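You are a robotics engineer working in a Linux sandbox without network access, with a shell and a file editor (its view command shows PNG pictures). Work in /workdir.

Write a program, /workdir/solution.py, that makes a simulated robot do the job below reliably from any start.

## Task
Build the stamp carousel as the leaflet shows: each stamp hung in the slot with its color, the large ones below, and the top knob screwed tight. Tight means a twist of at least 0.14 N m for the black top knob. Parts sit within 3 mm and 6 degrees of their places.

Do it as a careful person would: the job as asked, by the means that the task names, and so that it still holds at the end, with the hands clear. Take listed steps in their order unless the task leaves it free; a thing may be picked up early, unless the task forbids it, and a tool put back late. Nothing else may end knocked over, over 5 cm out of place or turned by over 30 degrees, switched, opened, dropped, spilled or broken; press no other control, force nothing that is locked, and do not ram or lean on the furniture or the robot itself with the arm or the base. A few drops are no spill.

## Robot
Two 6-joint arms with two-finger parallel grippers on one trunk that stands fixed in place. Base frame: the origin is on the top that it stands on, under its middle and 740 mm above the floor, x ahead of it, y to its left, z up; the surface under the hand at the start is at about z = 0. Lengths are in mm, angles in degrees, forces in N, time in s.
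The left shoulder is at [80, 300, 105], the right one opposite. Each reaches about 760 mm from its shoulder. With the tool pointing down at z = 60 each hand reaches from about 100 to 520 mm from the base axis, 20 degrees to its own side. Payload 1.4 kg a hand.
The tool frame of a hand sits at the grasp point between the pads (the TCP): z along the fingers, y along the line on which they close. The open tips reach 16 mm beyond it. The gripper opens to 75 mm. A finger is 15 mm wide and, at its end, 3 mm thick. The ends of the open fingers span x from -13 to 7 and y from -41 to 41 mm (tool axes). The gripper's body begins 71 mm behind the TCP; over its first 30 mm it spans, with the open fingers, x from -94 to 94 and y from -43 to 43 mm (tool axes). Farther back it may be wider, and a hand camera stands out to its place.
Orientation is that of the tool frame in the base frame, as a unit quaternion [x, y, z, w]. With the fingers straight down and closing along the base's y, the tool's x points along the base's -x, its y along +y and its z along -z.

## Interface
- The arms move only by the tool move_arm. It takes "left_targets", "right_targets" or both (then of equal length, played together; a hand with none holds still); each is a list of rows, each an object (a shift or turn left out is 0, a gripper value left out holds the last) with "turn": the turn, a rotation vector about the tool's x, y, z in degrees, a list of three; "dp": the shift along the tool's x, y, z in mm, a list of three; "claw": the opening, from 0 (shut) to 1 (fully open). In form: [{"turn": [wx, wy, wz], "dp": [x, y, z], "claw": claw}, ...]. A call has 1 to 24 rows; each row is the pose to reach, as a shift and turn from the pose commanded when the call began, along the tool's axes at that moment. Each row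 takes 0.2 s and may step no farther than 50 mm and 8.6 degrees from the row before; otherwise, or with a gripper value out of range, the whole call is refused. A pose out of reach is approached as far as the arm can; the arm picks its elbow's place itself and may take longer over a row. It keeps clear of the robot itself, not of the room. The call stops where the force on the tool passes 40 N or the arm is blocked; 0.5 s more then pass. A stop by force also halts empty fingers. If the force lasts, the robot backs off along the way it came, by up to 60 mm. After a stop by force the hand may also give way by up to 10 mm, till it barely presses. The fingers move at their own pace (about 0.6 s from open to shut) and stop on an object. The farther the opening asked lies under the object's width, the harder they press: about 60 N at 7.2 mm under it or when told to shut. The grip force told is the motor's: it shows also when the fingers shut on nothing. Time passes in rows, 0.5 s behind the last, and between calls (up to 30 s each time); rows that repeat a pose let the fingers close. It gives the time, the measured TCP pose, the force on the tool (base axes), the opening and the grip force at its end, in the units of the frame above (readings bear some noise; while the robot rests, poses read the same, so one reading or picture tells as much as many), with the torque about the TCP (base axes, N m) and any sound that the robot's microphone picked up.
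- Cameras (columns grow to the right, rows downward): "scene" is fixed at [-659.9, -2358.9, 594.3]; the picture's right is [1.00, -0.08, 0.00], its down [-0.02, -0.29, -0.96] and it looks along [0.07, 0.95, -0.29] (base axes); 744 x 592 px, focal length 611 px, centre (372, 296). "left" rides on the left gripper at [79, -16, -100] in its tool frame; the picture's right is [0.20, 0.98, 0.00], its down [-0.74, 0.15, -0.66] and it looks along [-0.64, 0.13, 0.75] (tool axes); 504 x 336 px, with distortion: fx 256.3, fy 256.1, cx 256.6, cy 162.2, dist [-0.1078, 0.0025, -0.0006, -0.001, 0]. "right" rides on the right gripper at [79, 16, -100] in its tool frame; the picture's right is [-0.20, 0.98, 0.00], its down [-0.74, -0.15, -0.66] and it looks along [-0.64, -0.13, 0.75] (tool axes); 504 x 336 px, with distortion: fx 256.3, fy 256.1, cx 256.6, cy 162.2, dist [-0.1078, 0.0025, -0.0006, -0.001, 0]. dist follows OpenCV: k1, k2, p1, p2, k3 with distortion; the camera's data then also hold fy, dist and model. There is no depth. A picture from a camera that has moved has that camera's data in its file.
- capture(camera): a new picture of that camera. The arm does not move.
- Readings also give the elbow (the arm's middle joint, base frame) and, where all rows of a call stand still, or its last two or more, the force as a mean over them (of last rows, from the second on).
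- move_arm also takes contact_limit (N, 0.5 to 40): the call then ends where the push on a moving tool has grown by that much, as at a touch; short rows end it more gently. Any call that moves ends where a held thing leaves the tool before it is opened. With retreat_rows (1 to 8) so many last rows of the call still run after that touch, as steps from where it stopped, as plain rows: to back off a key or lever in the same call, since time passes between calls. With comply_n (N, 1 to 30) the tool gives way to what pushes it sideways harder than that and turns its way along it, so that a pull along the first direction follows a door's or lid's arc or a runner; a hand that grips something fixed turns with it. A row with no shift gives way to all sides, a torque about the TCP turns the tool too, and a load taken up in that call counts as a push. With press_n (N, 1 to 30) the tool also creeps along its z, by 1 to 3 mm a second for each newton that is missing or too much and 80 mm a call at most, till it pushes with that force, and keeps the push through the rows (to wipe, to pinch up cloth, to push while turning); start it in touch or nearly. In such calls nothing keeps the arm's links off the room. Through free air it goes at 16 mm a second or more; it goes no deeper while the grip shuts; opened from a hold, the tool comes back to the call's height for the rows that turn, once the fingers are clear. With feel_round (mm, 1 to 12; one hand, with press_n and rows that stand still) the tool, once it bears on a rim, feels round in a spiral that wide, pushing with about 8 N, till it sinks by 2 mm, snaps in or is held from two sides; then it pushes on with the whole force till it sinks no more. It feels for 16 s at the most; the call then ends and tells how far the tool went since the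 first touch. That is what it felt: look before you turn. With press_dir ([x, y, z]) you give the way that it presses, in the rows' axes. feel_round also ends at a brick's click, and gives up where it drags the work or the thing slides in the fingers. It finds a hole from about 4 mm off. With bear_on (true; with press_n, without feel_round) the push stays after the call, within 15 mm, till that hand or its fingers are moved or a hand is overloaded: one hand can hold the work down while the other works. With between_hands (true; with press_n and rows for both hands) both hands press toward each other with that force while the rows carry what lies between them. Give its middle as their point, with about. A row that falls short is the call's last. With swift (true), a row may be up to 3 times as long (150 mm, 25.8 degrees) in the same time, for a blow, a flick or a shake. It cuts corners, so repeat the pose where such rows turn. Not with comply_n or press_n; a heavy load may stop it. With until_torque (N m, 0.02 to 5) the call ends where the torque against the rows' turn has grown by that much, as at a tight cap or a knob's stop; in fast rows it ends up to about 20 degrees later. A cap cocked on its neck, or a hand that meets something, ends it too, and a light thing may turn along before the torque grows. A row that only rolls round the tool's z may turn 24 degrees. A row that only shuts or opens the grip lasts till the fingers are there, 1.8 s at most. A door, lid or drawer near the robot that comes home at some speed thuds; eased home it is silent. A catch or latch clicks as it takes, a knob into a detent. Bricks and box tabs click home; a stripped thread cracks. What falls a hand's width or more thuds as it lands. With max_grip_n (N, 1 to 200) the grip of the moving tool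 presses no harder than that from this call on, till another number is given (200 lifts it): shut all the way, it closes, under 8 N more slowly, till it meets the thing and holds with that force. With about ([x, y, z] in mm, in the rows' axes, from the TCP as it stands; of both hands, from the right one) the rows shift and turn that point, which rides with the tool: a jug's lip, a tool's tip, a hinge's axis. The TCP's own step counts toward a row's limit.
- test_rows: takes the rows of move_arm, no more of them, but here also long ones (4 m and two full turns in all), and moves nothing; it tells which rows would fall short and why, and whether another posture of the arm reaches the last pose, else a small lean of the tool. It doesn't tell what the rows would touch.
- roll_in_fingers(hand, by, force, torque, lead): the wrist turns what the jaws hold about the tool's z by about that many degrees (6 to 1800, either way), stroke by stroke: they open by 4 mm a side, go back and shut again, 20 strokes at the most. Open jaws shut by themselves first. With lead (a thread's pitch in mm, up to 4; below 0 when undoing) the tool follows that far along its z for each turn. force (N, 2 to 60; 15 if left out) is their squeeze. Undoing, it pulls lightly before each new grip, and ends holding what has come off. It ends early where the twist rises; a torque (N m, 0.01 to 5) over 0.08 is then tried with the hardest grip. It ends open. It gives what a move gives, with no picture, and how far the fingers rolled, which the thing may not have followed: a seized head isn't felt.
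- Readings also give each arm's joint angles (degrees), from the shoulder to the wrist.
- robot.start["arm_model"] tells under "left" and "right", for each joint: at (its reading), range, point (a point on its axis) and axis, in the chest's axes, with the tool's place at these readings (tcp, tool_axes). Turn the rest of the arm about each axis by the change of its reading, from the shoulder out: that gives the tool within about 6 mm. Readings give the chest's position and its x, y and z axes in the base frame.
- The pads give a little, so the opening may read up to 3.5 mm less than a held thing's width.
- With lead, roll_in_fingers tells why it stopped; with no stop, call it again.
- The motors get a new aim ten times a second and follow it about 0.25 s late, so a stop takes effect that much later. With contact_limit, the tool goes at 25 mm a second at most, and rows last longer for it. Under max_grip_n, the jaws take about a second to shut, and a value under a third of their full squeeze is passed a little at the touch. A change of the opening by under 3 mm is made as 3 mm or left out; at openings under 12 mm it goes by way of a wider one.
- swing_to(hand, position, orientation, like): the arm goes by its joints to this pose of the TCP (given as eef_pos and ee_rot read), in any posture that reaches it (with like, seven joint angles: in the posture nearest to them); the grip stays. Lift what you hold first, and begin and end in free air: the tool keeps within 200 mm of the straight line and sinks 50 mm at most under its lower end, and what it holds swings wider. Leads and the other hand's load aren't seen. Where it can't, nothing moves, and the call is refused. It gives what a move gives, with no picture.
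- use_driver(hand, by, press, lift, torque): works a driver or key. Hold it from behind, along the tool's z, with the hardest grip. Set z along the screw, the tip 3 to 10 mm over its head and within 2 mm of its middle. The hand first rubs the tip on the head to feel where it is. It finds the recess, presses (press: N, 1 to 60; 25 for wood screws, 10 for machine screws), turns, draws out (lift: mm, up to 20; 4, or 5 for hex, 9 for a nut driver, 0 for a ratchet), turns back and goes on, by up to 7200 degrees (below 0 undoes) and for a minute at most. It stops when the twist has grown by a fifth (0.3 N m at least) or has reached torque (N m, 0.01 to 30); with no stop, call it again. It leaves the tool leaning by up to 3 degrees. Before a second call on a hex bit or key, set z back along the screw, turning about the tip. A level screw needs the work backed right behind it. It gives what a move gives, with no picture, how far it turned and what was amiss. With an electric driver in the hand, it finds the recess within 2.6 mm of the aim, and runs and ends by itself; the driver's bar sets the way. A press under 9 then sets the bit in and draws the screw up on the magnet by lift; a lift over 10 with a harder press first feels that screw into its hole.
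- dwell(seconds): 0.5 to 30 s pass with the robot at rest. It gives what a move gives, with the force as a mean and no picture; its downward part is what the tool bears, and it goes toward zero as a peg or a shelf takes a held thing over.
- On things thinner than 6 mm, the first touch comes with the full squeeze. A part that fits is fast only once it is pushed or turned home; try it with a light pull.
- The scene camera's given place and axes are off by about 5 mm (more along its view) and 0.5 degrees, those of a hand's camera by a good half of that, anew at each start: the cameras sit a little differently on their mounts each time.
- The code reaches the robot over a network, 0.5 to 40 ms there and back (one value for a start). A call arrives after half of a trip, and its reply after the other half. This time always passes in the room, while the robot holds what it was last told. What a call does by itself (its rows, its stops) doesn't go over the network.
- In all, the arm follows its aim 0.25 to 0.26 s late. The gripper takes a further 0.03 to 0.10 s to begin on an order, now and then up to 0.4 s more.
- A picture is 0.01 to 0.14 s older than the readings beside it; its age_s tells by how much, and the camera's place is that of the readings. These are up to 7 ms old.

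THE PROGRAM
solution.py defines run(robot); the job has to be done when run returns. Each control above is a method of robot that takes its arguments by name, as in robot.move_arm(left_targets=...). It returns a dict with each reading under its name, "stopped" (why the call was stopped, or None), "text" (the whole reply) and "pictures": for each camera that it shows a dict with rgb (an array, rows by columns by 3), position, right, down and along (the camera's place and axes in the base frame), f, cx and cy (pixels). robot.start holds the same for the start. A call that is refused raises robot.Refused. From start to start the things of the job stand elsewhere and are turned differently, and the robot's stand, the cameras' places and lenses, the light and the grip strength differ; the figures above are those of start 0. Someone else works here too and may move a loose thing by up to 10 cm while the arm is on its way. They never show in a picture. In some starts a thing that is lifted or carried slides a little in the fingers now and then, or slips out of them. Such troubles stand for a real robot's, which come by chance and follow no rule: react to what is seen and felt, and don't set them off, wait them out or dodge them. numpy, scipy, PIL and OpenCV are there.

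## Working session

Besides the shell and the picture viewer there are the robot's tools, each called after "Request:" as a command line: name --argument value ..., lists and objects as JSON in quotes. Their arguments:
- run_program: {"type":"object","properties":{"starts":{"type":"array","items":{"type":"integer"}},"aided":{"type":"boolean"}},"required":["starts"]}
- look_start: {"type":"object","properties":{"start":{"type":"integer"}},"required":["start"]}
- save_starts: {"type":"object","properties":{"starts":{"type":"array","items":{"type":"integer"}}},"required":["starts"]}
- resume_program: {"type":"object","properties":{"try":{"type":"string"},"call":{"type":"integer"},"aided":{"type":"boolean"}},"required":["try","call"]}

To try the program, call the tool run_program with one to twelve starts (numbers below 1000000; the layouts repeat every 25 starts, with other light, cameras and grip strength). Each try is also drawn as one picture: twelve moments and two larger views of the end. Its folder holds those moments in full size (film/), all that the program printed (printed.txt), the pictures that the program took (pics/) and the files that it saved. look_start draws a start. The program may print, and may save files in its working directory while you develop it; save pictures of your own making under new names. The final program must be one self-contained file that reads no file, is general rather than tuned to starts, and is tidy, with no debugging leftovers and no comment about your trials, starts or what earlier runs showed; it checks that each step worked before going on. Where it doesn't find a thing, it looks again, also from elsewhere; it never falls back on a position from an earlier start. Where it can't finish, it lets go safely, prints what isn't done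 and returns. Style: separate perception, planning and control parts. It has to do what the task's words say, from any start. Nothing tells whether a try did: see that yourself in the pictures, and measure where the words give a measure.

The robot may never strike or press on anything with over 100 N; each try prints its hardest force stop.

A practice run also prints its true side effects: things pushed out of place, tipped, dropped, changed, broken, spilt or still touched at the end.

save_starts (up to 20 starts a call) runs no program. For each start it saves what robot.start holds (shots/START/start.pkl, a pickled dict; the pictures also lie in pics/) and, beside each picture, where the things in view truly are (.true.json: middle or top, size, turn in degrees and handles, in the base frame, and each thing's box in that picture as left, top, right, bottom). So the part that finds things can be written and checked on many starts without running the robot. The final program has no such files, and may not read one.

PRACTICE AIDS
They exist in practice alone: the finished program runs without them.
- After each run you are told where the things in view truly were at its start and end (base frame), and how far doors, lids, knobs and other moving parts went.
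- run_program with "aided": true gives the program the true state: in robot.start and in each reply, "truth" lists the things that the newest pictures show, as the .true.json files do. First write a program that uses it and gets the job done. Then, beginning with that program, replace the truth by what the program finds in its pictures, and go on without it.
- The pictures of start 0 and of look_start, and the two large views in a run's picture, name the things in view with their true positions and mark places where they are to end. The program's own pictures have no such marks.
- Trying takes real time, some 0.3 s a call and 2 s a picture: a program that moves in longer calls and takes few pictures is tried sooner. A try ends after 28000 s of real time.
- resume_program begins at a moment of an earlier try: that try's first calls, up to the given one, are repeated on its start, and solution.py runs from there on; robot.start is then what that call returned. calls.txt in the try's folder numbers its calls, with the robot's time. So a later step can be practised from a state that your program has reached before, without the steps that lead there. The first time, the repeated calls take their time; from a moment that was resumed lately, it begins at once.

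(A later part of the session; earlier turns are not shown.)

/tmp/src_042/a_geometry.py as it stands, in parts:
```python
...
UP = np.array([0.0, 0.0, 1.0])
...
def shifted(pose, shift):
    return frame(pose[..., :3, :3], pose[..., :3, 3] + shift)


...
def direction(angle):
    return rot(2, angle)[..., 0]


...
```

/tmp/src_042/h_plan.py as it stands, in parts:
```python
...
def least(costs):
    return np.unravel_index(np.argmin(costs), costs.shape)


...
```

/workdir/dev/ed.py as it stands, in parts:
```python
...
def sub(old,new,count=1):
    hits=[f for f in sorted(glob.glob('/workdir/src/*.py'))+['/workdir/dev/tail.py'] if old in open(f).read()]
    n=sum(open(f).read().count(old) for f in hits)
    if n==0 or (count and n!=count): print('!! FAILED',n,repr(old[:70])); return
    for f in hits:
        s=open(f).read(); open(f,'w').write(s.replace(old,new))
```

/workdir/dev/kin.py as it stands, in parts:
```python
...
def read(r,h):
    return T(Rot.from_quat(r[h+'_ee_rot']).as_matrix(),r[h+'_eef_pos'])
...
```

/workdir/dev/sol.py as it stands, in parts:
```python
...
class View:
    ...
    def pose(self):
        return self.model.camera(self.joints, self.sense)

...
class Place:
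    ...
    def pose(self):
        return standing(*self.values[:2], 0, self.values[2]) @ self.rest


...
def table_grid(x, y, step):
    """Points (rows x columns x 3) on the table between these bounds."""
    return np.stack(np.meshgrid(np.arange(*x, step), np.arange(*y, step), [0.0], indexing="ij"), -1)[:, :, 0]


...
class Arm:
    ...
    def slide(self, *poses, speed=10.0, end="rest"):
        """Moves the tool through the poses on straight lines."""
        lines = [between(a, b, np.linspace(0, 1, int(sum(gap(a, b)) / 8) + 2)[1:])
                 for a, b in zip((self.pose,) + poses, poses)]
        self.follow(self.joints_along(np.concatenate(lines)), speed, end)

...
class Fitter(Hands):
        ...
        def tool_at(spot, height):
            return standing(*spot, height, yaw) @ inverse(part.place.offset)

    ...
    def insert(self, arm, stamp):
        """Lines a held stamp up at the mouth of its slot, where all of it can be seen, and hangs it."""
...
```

```bash
cd /workdir; rm dev/EXP; python3 - <<'E'
import sys; sys.path.insert(0,'dev')
from ed import sub
sub('''        spiral = direction(np.arange(0, 721, 45))[:, :2] * np.linspace(0, 5, 17)[:, None]
        for attempt in range(14):
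            spot = spots[least(-cv2.GaussianBlur(odds, (0, 0), 3))]''','''        spiral = (direction(np.arange(0, 721, 45)) * np.linspace(0, 4, 17)[:, None] + 2.5 * arm.behind)[:, :2]
        for attempt in range(24):
            spot = spots[least(-cv2.GaussianBlur(odds, (0, 0), 2))]''')
sub('''            arm.slide(*(tool_at(spot + shift, POST_TOP - 6) for shift in spiral), tool_at(spot, POST_TOP - 9),
                      speed=2.5, end="push")
''','''            arm.slide(tool_at(spot, POST_TOP), *(tool_at(spot + shift, POST_TOP - 6) for shift in spiral),
                      tool_at(spot + spiral[0], POST_TOP - 9), speed=2.5, end="push")
''')
sub('''odds *= 1 - 0.7 * np.exp(-(np.linalg.norm(spots - tried, axis=-1) / 3) ** 4)''','''odds *= 1 - 0.65 * np.exp(-np.sum((spots - tried) ** 2, -1) / 5)''')
sub('''        behind = arm.pose[:3, :3] @ (TOOL_OFFSET + WRIST / 2 * UP) * [-0.01, -0.01, 0]
        goal, jams = shifted(arm.pose, behind), 0
''','''        goal, jams = shifted(arm.pose, arm.behind), 0
''')
sub('''goal = shifted(goal, behind * (-3''','''goal = shifted(goal, arm.behind * (-3''')
sub('''        """Leads a part down the post. Drag bends the soft wrist forward, which would make the part
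        jam, so the hand keeps a little behind the post, and more so after a jam."""''','''        """Leads a part down the post. Lest it jam, the hand keeps a little behind, and more so after a jam."""''')
sub('''    def synchronize(self):''','''    @property
    def behind(self):
        """A small level step against the way in which a push from below bends the soft wrist."""
        return self.pose[:3, :3] @ (TOOL_OFFSET + WRIST / 2 * UP) * [-0.01, -0.01, 0]

    def synchronize(self):''')
E
cat > /tmp/s.py <<'E'
exec(open('/workdir/src/a_geometry.py').read())
spots=table_grid((-9, 9.1), (-9, 9.1), 0.5)[..., :2]
odds = (1 + np.sum((spots - spots.mean((0, 1))) ** 2, -1) / 5) ** -1.5
o=[]
for a in range(24):
    s=spots[least(-cv2.GaussianBlur(odds, (0, 0), 2))]; o.append(tuple(s.tolist())); odds *= 1 - 0.65 * np.exp(-np.sum((spots - s) ** 2, -1) / 5)
print(o)
E
python3 /tmp/s.py; sed -n 60,115p src/a_geometry.py; cat src/h_plan.py
```

```text
    """The pose for a shift and a rotation vector, given as six numbers."""
    return frame(Rotation.from_rotvec(twist[..., 3:], degrees=True).as_matrix(), twist[..., :3])


def to_twist(pose):
    return np.concatenate([pose[..., :3, 3], Rotation.from_matrix(pose[..., :3, :3]).as_rotvec(degrees=True)], -1)


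def gap(a, b):
    """Distance and angle between two poses."""
    twist = to_twist(inverse(a) @ b)
    return np.linalg.norm(twist[:3]), np.linalg.norm(twist[3:])


def between(a, b, shares):
    """Poses on the straight way from a to b."""
    return a @ from_twist(np.outer(shares, to_twist(inverse(a) @ b)))


def heading(vector):
    return np.arctan2(vector[..., 1], vector[..., 0]) / RAD


def direction(angle):
    return rot(2, angle)[..., 0]


def yaw_of(pose):
    return heading(pose[..., :3, 0])


def lean_of(pose):
    return np.arccos(np.clip(pose[..., 2, 2], -1, 1)) / RAD


def wrap(angle, period=360):
    return (angle + period / 2) % period - period / 2


def unit(vectors):
    return vectors / np.maximum(np.linalg.norm(vectors, axis=-1, keepdims=True), 1e-9)


def circle(radius, z=0.0, count=32, centre=(0.0, 0.0)):
    return direction(np.arange(count) * 360 / count) * radius + [centre[0], centre[1], z]


def box(x, y, z):
    return np.array(list(itertools.product(x, y, z)), float)


def column(points):
    """The upright cylinder (x, y, radius, bottom, top) around the points."""
    centre = (points.min(0) + points.max(0)) / 2
    return np.r_[centre[:2], np.linalg.norm(points[:, :2] - centre[:2], axis=1).max(),
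                 points[:, 2].min(), points[:, 2].max()]


# ======================================================================================
# Planning: which hand takes which part, how, and where it takes it
# ======================================================================================

class Trouble(Exception):
    """A step did not work; the caller may try again."""


@dataclass
class Grip:
    """How a kind of part is held. The point pad of the tool meets its axis at that height, or higher
    if the fingertips would come under floor. Then its width, the squeeze (N) and its weight (kg)."""
    pad: tuple
    height: float
    floor: float
    width: float
    force: float
    weight: float

    @property
    def opening(self):
        return self.width + 21

    @property
    def narrow_opening(self):
        return self.width + 13

    @property
    def grasps(self):
        """The tool in the part's frame, for each of the headings and tilts."""
        tools = tool_pose(np.zeros(3), HEADINGS[:, None], TILTS) @ frame(position=np.negative(self.pad))
        lowest = apply(tools, finger_hulls(0)[0])[..., 2].min(-1)
        return shifted(tools, np.maximum(self.height, self.floor + 1.5 - lowest)[..., None] * UP)


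GRIPS = {"large stamp": Grip((1, 0, 9), 55, 44.6, 21.6, 20, 0.015),
         "small stamp": Grip((1, 0, 9), 49, 38.6, 17.6, 20, 0.01),
         "long sleeve": Grip((0, 0, 6), 54, 0, 20.5, 25, 0.015),
         "short sleeve": Grip((0, 0, 6), 32, 0, 20.5, 25, 0.01),
         "large wheel": Grip((0, 0, 7), 22, PLATE_TOP, 22, 40, 0.07),
         "small wheel": Grip((0, 0, 7), 22, PLATE_TOP, 22, 40, 0.05),
         "collar": Grip((3, 0, 13), 5, 0, 25.2, 25, 0.037),
         "knob": Grip((0, 0, 1), 21, 0, 28.3, 40, 0.02)}
HEADINGS = np.arange(0, 360, 10.0)
TILTS = np.array([-45, -30, -15, 0, 12, 25, 33, 40, 46, 52, 60.0])
SIDE_TILTS = np.array([-42, -38, -34, -30, -15, 0, 15, 28, 33, 38, 42.0])
HANDY_TILTS = np.where((TILTS >= 0) & (TILTS < 45), ((TILTS - 25) / 18) ** 2, np.inf)
# Straight ways up from the table: their slant, their rise and their cost.
WAYS = ((0, 74, 0), (-0.6, 74, 0.6), (0.6, 74, 0.6), (-1.3, 74, 1.3), (0.6, 32, 2), (-0.6, 32, 2), (1.8, 24, 2.5))
# At its slot, a stamp is led from that far out and up (hover) by the mouth to over the end.
SLOT_HOVER, SLOT_MOUTH, SLOT_END = (56, 40), 37.0, (-0.8, 4)
# A stamp that leads the wheel round bears on it lightly, so that the others do not rattle.
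SLOT_LEAD = (3, -2)
ROUTE_FLOOR, POST_HOVER, TURN_STEP = 64.0, POST_TOP + 14, 15
CAROUSEL_RADIUS, NEIGHBOURHOOD = 96.0, 140.0
FINISHED = [turned("", (88, 40), (88, 107)).points, turned("", (71, 120), (71, 182)).points]


def side_grasps(kind, rest):
    """The tool in the frame of a part that lies on its side: its middle is between the fingertips."""
    middle = apply(rest, [SHAPES[kind].middle * UP])[0]
    return inverse(rest) @ tool_pose(middle, [[0], [180]], SIDE_TILTS).reshape(-1, 4, 4) @ frame(position=(-1, 0, -11))


def spun(grasps, rest=np.eye(4)):
    """A row of these grasps for each heading to which a part that rests in this way may be turned."""
    return inverse(rest) @ standing(0, 0, 0, HEADINGS[:, None]) @ rest @ grasps


def first_row(costs):
    return np.where(HEADINGS[:, None] == 0, costs, np.inf)


def lifted(tools, slant, rise):
    """The tools risen, and moved along the gap between their jaws by slant for each mm of that."""
    along = unit(np.cross(tools[..., :3, 1], UP))
    return shifted(tools, np.asarray(rise)[..., None] * (UP + slant * along))


def aimed_tools(point, headings, tilts, distances):
    """The tool pointing at a point from each of these headings, tilts and distances."""
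    tools = tool_pose(point, np.reshape(headings, (-1, 1, 1)), np.reshape(tilts, (-1, 1)))
    return (tools @ standing(0, 0, np.negative(distances))).reshape(-1, 4, 4)


def neck_play(wheel):
    """How far a stamp is raised in its slot for the plate to be in the middle of its neck."""
    return (STAMPS[CARRIES[wheel]][3] - FLARE_TOP - PLATE_TOP) / 2


@dataclass
class Step:
    """One thing to do with a part: to "take" it, to bring it to the "table", the "post" or its "slot",
    or to "turn" the wheel by it. pose is where it is or is to go, way one of WAYS."""
    cost: float
    action: str = ""
    hand: str = ""
    part: Part = None
    grasp: np.ndarray = None
    pose: np.ndarray = None
    way: int = 0
    angle: float = 0.0


def cheapest(steps):
    return min(steps, key=lambda step: step.cost, default=Step(np.inf))


def least(costs):
    return np.unravel_index(np.argmin(costs), costs.shape)


@dataclass
class Hold:
    """The ways in which a hand can take a part; or how it holds it, turned to each heading."""
    hand: str
    part: Part
    grasps: np.ndarray
    costs: np.ndarray
    ways: np.ndarray = None

    def step(self, later, action, **where):
        """The first step of the best way, given what each grasp will cost later on."""
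        index = least(self.costs + later)
        cost = (self.costs + later)[index]
        if self.ways is None:
            return Step(cost, action, self.hand, self.part, self.grasps[0, 0], **where)
        return Step(cost, "take", self.hand, self.part, self.grasps[index], self.part.pose, self.ways[index])


class Planner:
    """Chooses steps by their costs, which grow as a pose gets cramped or awkward."""

    SWITCH, REPEAT, TURN, BLIND, RELAY = 0.4, 1.2, 1.5, 2.0, 4.5

    def __init__(self, scene, arms):
        self.scene, self.arms = scene, arms
        self.first_spread = [arm.pose[1, 3] for arm in arms.values()]
        self.shunned, self.last, self.wanted = [], (None, None), None

    @property
    def hands(self):
        return [hand for hand, arm in self.arms.items() if self.scene.map.knows(arm.model)]

    @property
    def bench(self):
        if not self.scene.one("foot"):
            spread = self.first_spread + [part.pose[1, 3] for part in self.scene.parts]
            return Bench((min(spread) - 140, max(spread) + 140))
        x, y = self.scene.pose[:2, 3]
        return Bench((y - 900, y + 635), x + 210, y + 265, y - 378)

    def space(self, hand, ignore=(), more=(), floor=0.0, other_joints=None):
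        """The room of a hand among the parts, the robot's own pieces and more hulls."""
        other = next(arm for arm in self.arms.values() if arm.hand != hand)
        points, tool = other.model.links(parked(other.hand) if other_joints is None else other_joints)
        foot = np.vstack([apply(arm_base(other.hand), box([0], (-60, 0, 60), [34])), np.linspace(*points[:2], 5)[:2]])
        body = np.vstack([balls(foot, 50), arm_balls(points),
                          balls(apply(tool, [[-44, 0, -90], [-10, 0, -20], [87, 0, -110]]), 60)])
        columns = [(x, y, radius, z - radius, z + radius) for x, y, z, radius in body]
        hulls = [hull for part in self.scene.parts if part not in ignore and not part.lost for hull in part.hulls]
        return Space(self.arms[hand].model, columns + [column(hull) for hull in [*hulls, *more]], self.bench, floor)

    def shun(self):
        """Makes the pose that a hand last went to costly, so that the next try is a different one."""
        self.shunned.append(self.last)

    def penalties(self, hand, tools):
        added = np.zeros(tools.shape[:-2])
        for pose in (pose for which, pose in self.shunned if which == hand):
            near = np.linalg.norm(tools[..., :2, 3] - pose[:2, 3], axis=-1) < 70
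            added += 1.5 * near * (np.sum(tools[..., :3, :3] * pose[:3, :3], (-1, -2)) > 1 + 2 * np.cos(22 * RAD))
        return added

    def table_costs(self, hand, part, pose, grasps, built=False, without=None):
        """The cost of each grasp for taking a part at this pose or leaving it there, and the number
        of its way up. With built, the carousel counts as finished."""
        space = self.space(hand, [part, without], [apply(self.scene.pose, hull) for hull in FINISHED] * built)
        opening, tools, load = GRIPS[part.kind].opening, pose @ grasps, apply(pose, part.shape.cloud)
        space.bench.other_work = min(space.bench.other_work, load[:, 1].min() - 25)
        level = abs(tools[..., 2, 1]) < 0.15
        below = np.full(level.shape, np.inf)
        below[level] = space.costs(tools[level][:, None], opening)
        room = min(8, space.around(balls(load[None], 0))[0] - 1)
        costs, ways = np.full(below.shape, np.inf), np.zeros(below.shape, int)
        for number, (slant, rise, extra) in enumerate(WAYS):
            open_ = costs > below + extra + 0.3
            start = tools[open_][:, None]
            poses = lifted(start, slant, rise * np.array([0.3, 0.65, 1]))
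            cost = np.maximum(below[open_], space.costs(poses, opening)) + extra
            cost += self.BLIND * space.model.hides(space.model.joints(poses[:, 1]), load.mean(0))
            carried = load + (poses - start)[..., None, :3, 3]
            cost[space.around(balls(carried.reshape(len(cost), 3 * len(load), 3), 0)) < room] = np.inf
            ways[open_] = np.where(cost < costs[open_], number, ways[open_])
            costs[open_] = np.minimum(cost, costs[open_])
        return costs + self.penalties(hand, tools) + 4 * np.maximum(tools[..., 2, 0], 0) ** 2, ways

    def post_costs(self, hand, part, grasps):
        """The cost of each grasp for putting a part on the post, and the height at which to let go."""
        seat = SEATS[part.kind]
        heights = np.linspace(POST_HOVER, seat, int((POST_HOVER - seat) / 14) + 2)
        tools = (self.scene.pose @ standing(0, 0, heights))[:, None, None] @ grasps
        costs = np.maximum.accumulate(self.space(hand, [part]).costs(tools[..., None, :, :], GRIPS[part.kind].opening))
        costs += np.where((heights < POST_TOP - 40) | (heights == seat), (heights - seat) / 9, np.inf)[:, None, None]
        lowest, costs = heights[costs.argmin(0)], costs.min(0) + self.penalties(hand, tools[0])
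        if part.kind == "knob":
            costs = np.max([np.roll(costs, shift, 0) for shift in range(7)], 0)
        return costs, lowest

    def slot_costs(self, hand, wheel, angle, grasps):
        """The cost of each grasp for hanging a stamp in the slot that points to this heading."""
        kind, slots = wheel.kind, len(wheel.dots)
        shape, turned = SHAPES[CARRIES[kind]], self.scene.pose @ standing(0, 0, SEATS[kind], angle)
        hulls = [apply(turned @ slot_pose(kind, slot * 360 / slots), hull)
                 for slot in (-2, -1, 1, 2) for hull in shape.bulk[::3]]
        hulls += [apply(turned, wheel.shape.bulk[0]), apply(turned, wheel.shape.bulk[1] - 13 * UP)]
        own = [part for part in self.scene.all_of(CARRIES[kind]) if not part.resting]
        space = self.space(hand, [wheel, *own], hulls)
        way = turned @ slot_pose(kind, 0, *np.transpose([SLOT_HOVER, (SLOT_MOUTH, neck_play(kind)), (0, 0), (0, 28)]))
        tools = way @ grasps[..., None, :, :]
        costs = space.costs(tools, GRIPS[CARRIES[kind]].narrow_opening) + self.penalties(hand, tools[..., 2, :, :])
        return costs + self.sight_costs(tools[..., 2, :, :] @ space.model.mount, apply(way[2], [shape.middle * UP])[0])

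    def has_passage(self, hand, wheel, angle):
        """Whether a stamp has room to come into the slot that points to this heading."""
        kind, play = wheel.kind, neck_play(wheel.kind)
        own = [part for part in self.scene.all_of(CARRIES[kind]) if not part.resting]
        way = slot_pose(kind, 0, *np.transpose([SLOT_HOVER, (SLOT_MOUTH, play), (24, play), (12, play)]))
        points = apply(self.scene.pose @ standing(0, 0, SEATS[kind], angle) @ way, SHAPES[CARRIES[kind]].cloud)
        return bool(self.space(hand, [wheel, *own]).around(balls(points, 0)).min() > 7)

    def sight_costs(self, cameras, head):
        """How badly each camera pose shows a hanging stamp: too flat, too steep, or from behind the post."""
        rays, post = unit(cameras[..., :3, 3] - head), self.scene.pose[:3, 3] - head
        slope = ((np.arcsin(rays[..., 2]) / RAD - 33) / 16) ** 2
        return np.where(slope < 4, slope, np.inf) + 4 * np.clip(1 - abs(wrap(heading(rays) - heading(post))) / 40, 0, 1)

    def holds(self, parts):
        """The one way in which a part is held now, or else the ways to take any of these."""
        for hand, arm in self.arms.items():
            part = self.scene.held_by(arm)
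            if part:
                return [Hold(hand, part, spun(inverse(part.place.offset)), first_row(0))]
        return self.takes(parts)

    def takes(self, parts, **changes):
        holds = []
        for hand, part in itertools.product(self.hands, parts):
            grasps = side_grasps(part.kind, part.place.rest) if part.lying else GRIPS[part.kind].grasps
            costs, ways = self.table_costs(hand, part, part.pose, grasps, **changes)
            if part.lying:
                grasps, costs, ways = spun(grasps), first_row(costs), ways[None]
            repeats = sum(np.isclose(grasps[..., 2, 0], grasp[2, 0]) for which, grasp in part.taken if which == hand)
            costs = costs + self.REPEAT * np.maximum(repeats - 1, 0) + self.SWITCH * (hand != self.last[0])
            holds.append(Hold(hand, part, grasps, costs, ways))
        return [hold for hold in holds if hold.costs.min() < np.inf]

    def free_spots(self, part, hands, lying=False):
        """Places on the table, well apart, where these hands could leave and take the part."""
        post = self.scene.pose[:2, 3]
        spots = table_grid((140, 470), (post[1] - 370, post[1] + 540), 15).reshape(-1, 3)
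        areas = [(post, CAROUSEL_RADIUS + 25)] + [(arm.model.base[:2, 3], 90) for arm in self.arms.values()]
        rooms = [np.linalg.norm(spots[:, :2] - centre, axis=1) - radius for centre, radius in areas]
        rooms += [other.distance(spots) - NEIGHBOURHOOD * (other is self.wanted)
                  for other in self.scene.parts if other is not part and other.resting]
        room = np.minimum(np.min(rooms, 0), self.bench.room(*spots.T)) - (55 if lying else part.shape.radius)
        merit = np.where(room > 12, np.minimum(room, 55), -np.inf)
        for hand in hands:
            merit -= 0.2 * np.maximum(abs(np.linalg.norm(spots - self.arms[hand].model.base[:3, 3], axis=1) - 330), 70)
        chosen = []
        while len(chosen) < 7 and merit.max() > -np.inf:
            chosen.append(spots[merit.argmax()])
            merit[np.linalg.norm(spots - chosen[-1], axis=1) < 60] = -np.inf
        return chosen

    def relay(self, hold, later, rest=np.eye(4)):
        """The best way by a place on the table; later has, for each hand, the cost of each grasp from there."""
        part, lying, steps = hold.part, lean_of(rest) > 45, []
        grasps = spun(side_grasps(part.kind, rest), rest) if lying else GRIPS[part.kind].grasps
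        for taker in (hand for hand in later if later[hand].min() < np.inf):
            for spot in self.free_spots(part, {hold.hand, taker}, lying):
                leaving, ways = self.table_costs(hold.hand, part, standing(*spot) @ rest, spun(hold.grasps[0], rest))
                taking = self.table_costs(taker, part, standing(*spot) @ rest, grasps, built=True)[0]
                for shift, yaw in enumerate(HEADINGS):
                    onward = (np.roll(taking, -shift, 0) + later[taker]).min() + self.RELAY
                    steps.append(hold.step(np.roll(leaving, -shift, 0) + onward, "table",
                                           pose=standing(*spot, yaw) @ rest, way=ways[shift, 0]))
        return cheapest(steps)

    def lay_down(self, hold):
        """The best way by a place where a part lies so that it can be taken again and stood up."""
        part, steps = hold.part, []
        for rest in [part.place.rest] if part.lying else rests_of(part.kind)[2:]:
            grasps, later = spun(side_grasps(part.kind, rest)), {}
            for hand in self.hands:
                costs = [self.table_costs(hand, part, standing(*spot), grasps)[0] for spot in self.free_spots(part, [hand])]
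                later[hand] = first_row(self.RELAY + np.min(costs + [np.full(grasps.shape[:2], np.inf)], (0, 1)))
            steps.append(self.relay(hold, later, rest))
        return cheapest(steps)

    def in_the_way(self, part):
        """Whether the carousel would touch a part, or make it too hard to take."""
        distance = part.distance(self.scene.pose[:3, 3])
        return distance < CAROUSEL_RADIUS or (distance < 2 * CAROUSEL_RADIUS and all(
            hold.costs.min() > 2.7 for hold in self.takes([part], built=True)))

    def clear_away(self, parts):
        """The next step toward standing one of the parts where it is out of the carousel's way."""
        nearest = min(self.hands, key=lambda hand: gap(self.arms[hand].model.base, self.scene.pose)[0])
        later = {hand: HANDY_TILTS + 2.0 * (hand != nearest) for hand in self.hands}
        holds = self.holds(parts)
        steps = [self.relay(hold, later) for hold in holds]
        if cheapest(steps).cost > 2 * self.RELAY + 1:
            steps += [self.lay_down(hold) for hold in holds if hold.part.lying or hold.ways is None]
        return cheapest(steps)

    def make_way(self, part):
        """The first step toward moving a neighbour that keeps the hands from a part."""
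        self.wanted = part
        near = [other for other in self.scene.parts if other.resting and not other.fitted and other is not part
                and part.distance(other.centre) < NEIGHBOURHOOD]
        near.sort(key=lambda other: (not self.takes([part], without=other), part.distance(other.centre)))
        return next((step for other in near if (step := self.clear_away([other])).cost < np.inf), Step(np.inf))

    def thread(self, parts):
        """The next step toward putting the one part in this list on the post."""
        part, holds, steps = parts[0], self.holds(parts), []
        for hold in holds:
            costs, heights = self.post_costs(hold.hand, part, hold.grasps)
            best = least(costs)
            steps.append(hold.step(costs.min(0), "post", pose=standing(0, 0, heights[best], HEADINGS[best[0]])))
        if cheapest(steps).cost > self.RELAY + 1:
            later = {hand: self.post_costs(hand, part, GRIPS[part.kind].grasps)[0].min(0) for hand in self.hands}
            steps += [self.relay(hold, later) for hold in holds]
        return cheapest(steps)

    def hang(self, stamps):
        """The next step toward hanging one of these stamps: with the wheel as it stands, after
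        turning the wheel, or after standing the stamp elsewhere."""
        wheel, holds = self.scene.wheel_for(stamps[0]), self.holds(stamps)
        usual, count = GRIPS[stamps[0].kind].grasps, 360 // TURN_STEP

        @functools.cache
        def table(hand, notch):
            angle = yaw_of(wheel.pose) + notch * TURN_STEP
            return self.slot_costs(hand, wheel, angle, usual), 0 if self.has_passage(hand, wheel, angle) else np.inf

        def hanging(hand, stamp, shift):
            return sum(table(hand, (self.notch(wheel, stamp) + shift) % count))

        if holds and holds[0].ways is None:
            hold, angle = holds[0], self.slot_heading(holds[0].part)
            steps = [hold.step(self.slot_costs(hold.hand, wheel, angle, hold.grasps), "slot")]
            steps *= self.has_passage(hold.hand, wheel, angle)
        else:
            steps = [hold.step(hanging(hold.hand, hold.part, 0), "slot") for hold in holds]
        if cheapest(steps).cost < self.TURN + 1.5:
            return cheapest(steps)
        turns = self.turns(wheel, lambda hand, notch: table(hand, notch % count)[0])
        for hold, (shift, turn) in itertools.product(holds, turns.items()):
            if shift and hold.ways is not None:
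                steps.append(replace(turn, cost=turn.cost + (hold.costs + hanging(hold.hand, hold.part, shift)).min()))
        if cheapest(steps).cost > self.RELAY + 2:
            for hold in holds:
                steps.append(self.relay(hold, {hand: np.min([turn.cost + hanging(hand, hold.part, shift)
                                                             for shift, turn in turns.items()], 0)
                                               for hand in self.hands}))
                if steps[-1].cost < self.RELAY + 4:
                    break
        return cheapest(steps)

    @staticmethod
    def notch(wheel, stamp):
        """The angle of a stamp's slot on the wheel, in steps of turning."""
        return wheel.dots.index(stamp.color) * 360 // len(wheel.dots) // TURN_STEP

    def slot_heading(self, stamp):
        return heading(self.scene.seat_of(stamp)[:3, 3] - self.scene.pose[:3, 3])

    def turns(self, wheel, table):
        """For each number of notches that the wheel can be turned by its stamps: the first step, at the whole cost."""
        count, grasps = 360 // TURN_STEP, GRIPS[CARRIES[wheel.kind]].grasps
        hung = [stamp for stamp in self.scene.all_of(CARRIES[wheel.kind]) if stamp.fitted]
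        best, queue = {0: Step(0.0)}, [0]
        while queue:
            shift = queue.pop(0)
            for hand, stamp, sense in itertools.product(self.hands, hung, (-1, 1)):
                start = self.notch(wheel, stamp) + shift
                costs = table(hand, start)
                for notches in range(sense, 9 * sense, sense):
                    costs = np.maximum(costs, table(hand, start + notches))
                    cost, end = best[shift].cost + self.TURN + 0.5 * costs.min(), (shift + notches) % count
                    if cost < best.get(end, Step(np.inf)).cost - 0.01:
                        best[end] = replace(best[shift], cost=cost) if shift else Step(
                            cost, "turn", hand, stamp, grasps[least(costs)], angle=notches * TURN_STEP)
                        queue.append(end)
        return best

    def reseat(self, stamp):
        """The best way to take hold of a stamp where it hangs."""
        wheel, grasps = self.scene.wheel_for(stamp), GRIPS[stamp.kind].grasps
        tables = {hand: self.slot_costs(hand, wheel, self.slot_heading(stamp), grasps) for hand in self.hands}
        return cheapest(Step(costs.min(), "turn", hand, stamp, grasps[least(costs)]) for hand, costs in tables.items())

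    def stroke(self, knob):
        """The best way to turn the knob: the grasp in the post's frame at which a stroke starts, and its angle."""
        grasps, steps = GRIPS["knob"].grasps, []
        for hand in self.hands:
            tools = self.scene.pose @ standing(0, 0, [SEATS["knob"], POST_HOVER + 12])[None, None] @ grasps[:, :, None]
            costs = self.space(hand, [knob]).costs(tools, GRIPS["knob"].narrow_opening)
            costs += self.penalties(hand, tools[:, :, 0]) + ((TILTS - 36) / 15) ** 2
            for width in range(4, 12):
                worst = np.max([np.roll(costs, shift, 0) for shift in range(width + 1)], 0)
                steps.append(Step(worst.min() - 0.3 * width, "turn", hand, knob, grasps[least(worst)], angle=-10 * width))
        return cheapest(steps)

    def lookout(self, tools, point, room, sight):
        """The best hand and pose of these for a look at a point; sight prices the rays from there to the camera."""
        best = (np.inf, None, None)
        for hand in self.hands:
            model = self.arms[hand].model
            joints = model.joints(tools)
            free = self.space(hand, floor=ROUTE_FLOOR).clearance(joints, SHUT)
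            possible = (free > room) & (joint_ease(joints) > 6) & ~model.hides(joints, point)
            costs = np.where(possible, self.penalties(hand, tools), np.inf)
            costs += sight((tools @ model.mount)[:, :3, 3] - point) + self.SWITCH * (hand != self.last[0])
            costs += np.nan_to_num(abs(joints[:, 4:]) / 160).sum(1)
            best = min(best, (costs.min(), hand, tools[costs.argmin()]), key=lambda option: option[0])
        if best[0] == np.inf:
            raise Trouble("no hand can look there")
        return best[1:]

    def close_look(self, point, facing=None):
        """A hand and the pose of its tool for a close look at the point, if possible along the direction facing."""
        def sight(rays):
            slant = unit(rays)[:, 2] if facing is None else abs(unit(rays) @ facing)
            return abs(np.linalg.norm(rays, axis=1) - 263) / 100 + 3 * abs(slant - 0.8)

        return self.lookout(aimed_tools(point, HEADINGS[::2], (0, 15, 30, 45), (100, 150, 210)), point, 18, sight)

    def side_look(self, stamp):
        """A hand and the pose of its tool for a look under the wheel at the block of a hanging stamp."""
        def sight(rays):
            slope = (np.arcsin(unit(rays)[:, 2]) / RAD - 34) / 8
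            aside = abs(wrap(heading(rays) - self.slot_heading(stamp))) / 45
            costs = slope ** 2 + aside ** 2 + np.linalg.norm(rays, axis=1) / 50
            return np.where(aside + 0.5 * np.maximum(slope, 0) < 1.5, costs, np.inf)

        tools = aimed_tools(stamp.centre, HEADINGS, (20, 28, 35, 42, 50), (42, 60, 85))
        return self.lookout(tools, stamp.pose[:3, 3] + 9 * UP, 11, sight)

    def route(self, arm, goal):
        """A clear path of the joints for an arm with what it holds, or None."""
        other = next(other for other in self.arms.values() if other is not arm)
        part = self.scene.held_by(arm)
        floor = ROUTE_FLOOR if self.scene.one("foot") else POST_TOP + 7
        space = self.space(arm.hand, [part], floor=floor, other_joints=other.joints)
        load = apply(part.place.offset, part.shape.cloud) if part else None
        routes = (find_route(space, arm.joints, goal, arm.opening, load, margin) for margin in (22, 12))
        return next((route for route in routes if route is not None), None)Traceback (most recent call last):
  File "/tmp/s.py", line 2, in <module>
    spots=table_grid((-9, 9.1), (-9, 9.1), 0.5)[..., :2]
          ^^^^^^^^^^
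NameError: name 'table_grid' is not defined
```

```bash
cd /workdir; for f in runs/03[0-9]*/trace.txt runs/04[0-2]*/trace.txt; do n=$(grep -c . $f); t=$(grep -h "TROUBLE\|STOP" $f | sed 's/^\[[0-9]* p[0-9]* [0-9]*s\] *//; s/TROUBLE//' | cut -c1-70 | sort | uniq -c | tr -s ' ' | tr '\n' ';'); [ -n "$t" ] && echo "$(echo $f | cut -d/ -f2): $t"; done | cut -c1-420
```

```text
032_start202:  1 out of reach; 1 row 13 (row 13: the arm can't take that pose from this posture; short; 1 STOP stopped in row 7 (right hand): the torque grew by the amount aske;
032_start206:  1 row 6 (row 6: the arm would meet the robot's body; short by 4.0 mm an; 1 row 6 (row 6: the arm would meet the robot's body; short by 6.0 mm an; 1 the short sleeve sticks on the post; 1 the small green stamp faces another way; 1 the small green stamp is not where it was; 1 the small yellow stamp faces another way; 1 STOP stopped in row 11 (right hand): the torque grew by the amount ask;
032_start207:  1 the fingers did not get round the large wheel; 2 the large red stamp was not found; 1 STOP stopped in row 14 (left hand): the torque grew by the amount aske;
034_start203:  1 row 4 (row 4: the arm can't take that pose from this posture; short b; 2 row 5 (row 5: the arm would meet the robot's body; short by 4.0 mm an; 1 row 6 (row 6: the arm would meet the robot's body; short by 4.0 mm an; 1 row 9 (row 9: the arm would meet the other arm; short by 4.0 mm and 0; 1 stopped in row 10 (right hand): the force on the tool passed its limi; 1 the large pink stamp is not where it w
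034_start204:  5 row 12 (row 12: the arm would meet the other arm; short by 3.0 mm and; 5 row 12 (row 12: the arm would meet the other arm; short by 4.0 mm and; 3 row 12 (row 12: the arm would meet the other arm; short by 5.0 mm and; 7 row 12 (row 12: the arm would meet the other arm; short by 6.0 mm and; 1 row 13 (row 13: the arm would meet the other arm; short by 5.0 mm and; 2 row 13 (row 13: the arm would meet the
034_start205:  1 row 16 (row 16: the arm would meet the other arm; short by 6.0 mm and; 1 row 7 (row 7: the arm would meet the other arm; short by 11.0 mm and ; 1 row 7 (row 7: the arm would meet the other arm; short by 7.0 mm and 0; 2 row 9 (row 9: the arm would meet the other arm; short by 5.0 mm and 0; 1 row 9 (row 9: the arm would meet the other arm; short by 6.0 mm and 0; 1 the fingers missed the knob; 1 the kno
034_start207:  1 the fingers did not get round the large wheel; 1 STOP stopped in row 16 (left hand): the torque grew by the amount aske;
038_start203:  1 row 13 (row 13: the arm can't take that pose from this posture; short; 1 row 5 (row 5: the arm would meet the robot's body; short by 4.0 mm an; 1 row 6 (row 6: the arm would meet the robot's body; short by 3.0 mm an; 2 row 8 (row 8: the arm would meet the robot's body; short by 6.0 mm an; 1 STOP stopped in row 3 (left hand): the torque grew by the amount asked;
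038_start204:  1 row 14 (row 14: the arm would meet the other arm; short by 3.0 mm and; 1 row 3 (row 3: the arm would meet the other arm; short by 3.0 mm and 1; 1 row 5 (row 5: the arm would meet the other arm; short by 4.0 mm and 0; 1 row 5 (row 5: the arm would meet the other arm; short by 5.0 mm and 0; 2 stopped in row 6 (right hand): the held thing left the tool; the comm; 1 the knob is not on the post; 1 the kno
038_start209:  1 row 3 (row 3: the arm would meet the robot's body; short by 7.0 mm an; 1 row 6 (row 6: the arm would meet the robot's body; short by 4.0 mm an; 1 row 6 (row 6: the arm would meet the robot's body; short by 5.0 mm an; 1 row 7 (row 7: the arm would meet the robot's body; short by 9.0 mm an; 1 STOP stopped in row 3 (left hand): the torque grew by the amount asked; 1 STOP stopped in row 4 (left hand): th
038_start210:  1 row 8 (row 8: the arm would meet the robot's body; short by 4.0 mm an; 1 the collar sticks on the post; 1 STOP stopped in row 3 (left hand): the torque grew by the amount asked;
038_start211:  1 row 5 (row 5: the arm would meet the robot's body; short by 4.0 mm an; 1 row 6 (row 6: the arm would meet the robot's body; short by 4.0 mm an; 1 STOP stopped in row 3 (right hand): the torque grew by the amount aske; 1 STOP stopped in row 4 (right hand): the torque grew by the amount aske;
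041_start208:  1 the large pink stamp faces another way; 1 STOP stopped in row 3 (left hand): the torque grew by the amount asked; 1 STOP stopped in row 6 (left hand): the torque grew by the amount asked;
041_start212:  1 out of reach; 1 row 10 (row 10: the arm would meet the robot's body; short by 4.0 mm ; 1 row 21 (row 21: the arm can't take that pose from this posture; short; 1 row 3 (row 3: the arm would meet the robot's body; short by 6.0 mm an; 1 row 7 (row 7: the arm would meet the robot's body; short by 3.0 mm an; 1 row 9 (row 9: the arm would meet the robot's body; short by 8.0 mm an; 2 stopped in row 6 (left
041_start213:  1 row 8 (row 8: the arm would meet the robot's body; short by 5.0 mm an; 1 row 8 (row 8: the arm would meet the robot's body; short by 7.0 mm an; 1 row 9 (row 9: the arm would meet the robot's body; short by 5.0 mm an; 2 the large blue stamp is not where it was; 1 STOP stopped in row 14 (left hand): the torque grew by the amount aske;
041_start214:  1 out of reach; 5 the large green stamp is not where it was; 1 the small green stamp is not where it was; 1 STOP stopped in row 13 (left hand): the torque grew by the amount aske;
041_start215:  1 STOP stopped in row 24 (left hand): the torque grew by the amount aske; 1 STOP stopped in row 4 (left hand): the torque grew by the amount asked;
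041_start216:  1 stopped in row 6 (left hand): the held thing left the tool; the comma; 5 STOP stopped in row 3 (left hand): the torque grew by the amount asked; 1 STOP stopped in row 6 (left hand): the held thing left the tool; the c; 1 STOP stopped in row 7 (left hand): the torque grew by the amount asked;
042_start217:  3 row 1 (row 1: the arm would meet the robot's body; short by 4.0 mm an; 1 STOP stopped in row 12 (left hand): the torque grew by the amount aske;
042_start218:  3 STOP stopped in row 3 (left hand): the torque grew by the amount asked;
042_start219:  1 STOP stopped in row 14 (left hand): the torque grew by the amount aske;
042_start220:  3 the knob did not go on the post; 1 the knob is not where it was; 1 STOP stopped in row 10 (left hand): the torque grew by the amount aske;
042_start221:  1 the large orange stamp faces another way; 1 STOP stopped in row 11 (right hand): the torque grew by the amount ask;
042_start223:  1 row 2 (row 2: the arm would meet the robot's body; short by 10.0 mm a; 1 row 3 (row 3: the arm would meet the robot's body; short by 4.0 mm an; 1 row 3 (row 3: the arm would meet the robot's body; short by 5.0 mm an; 1 row 3 (row 3: the arm would meet the robot's body; short by 6.0 mm an; 1 the knob is not where it was; 1 STOP stopped in row 11 (left hand): the torque grew by the amount aske;
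```

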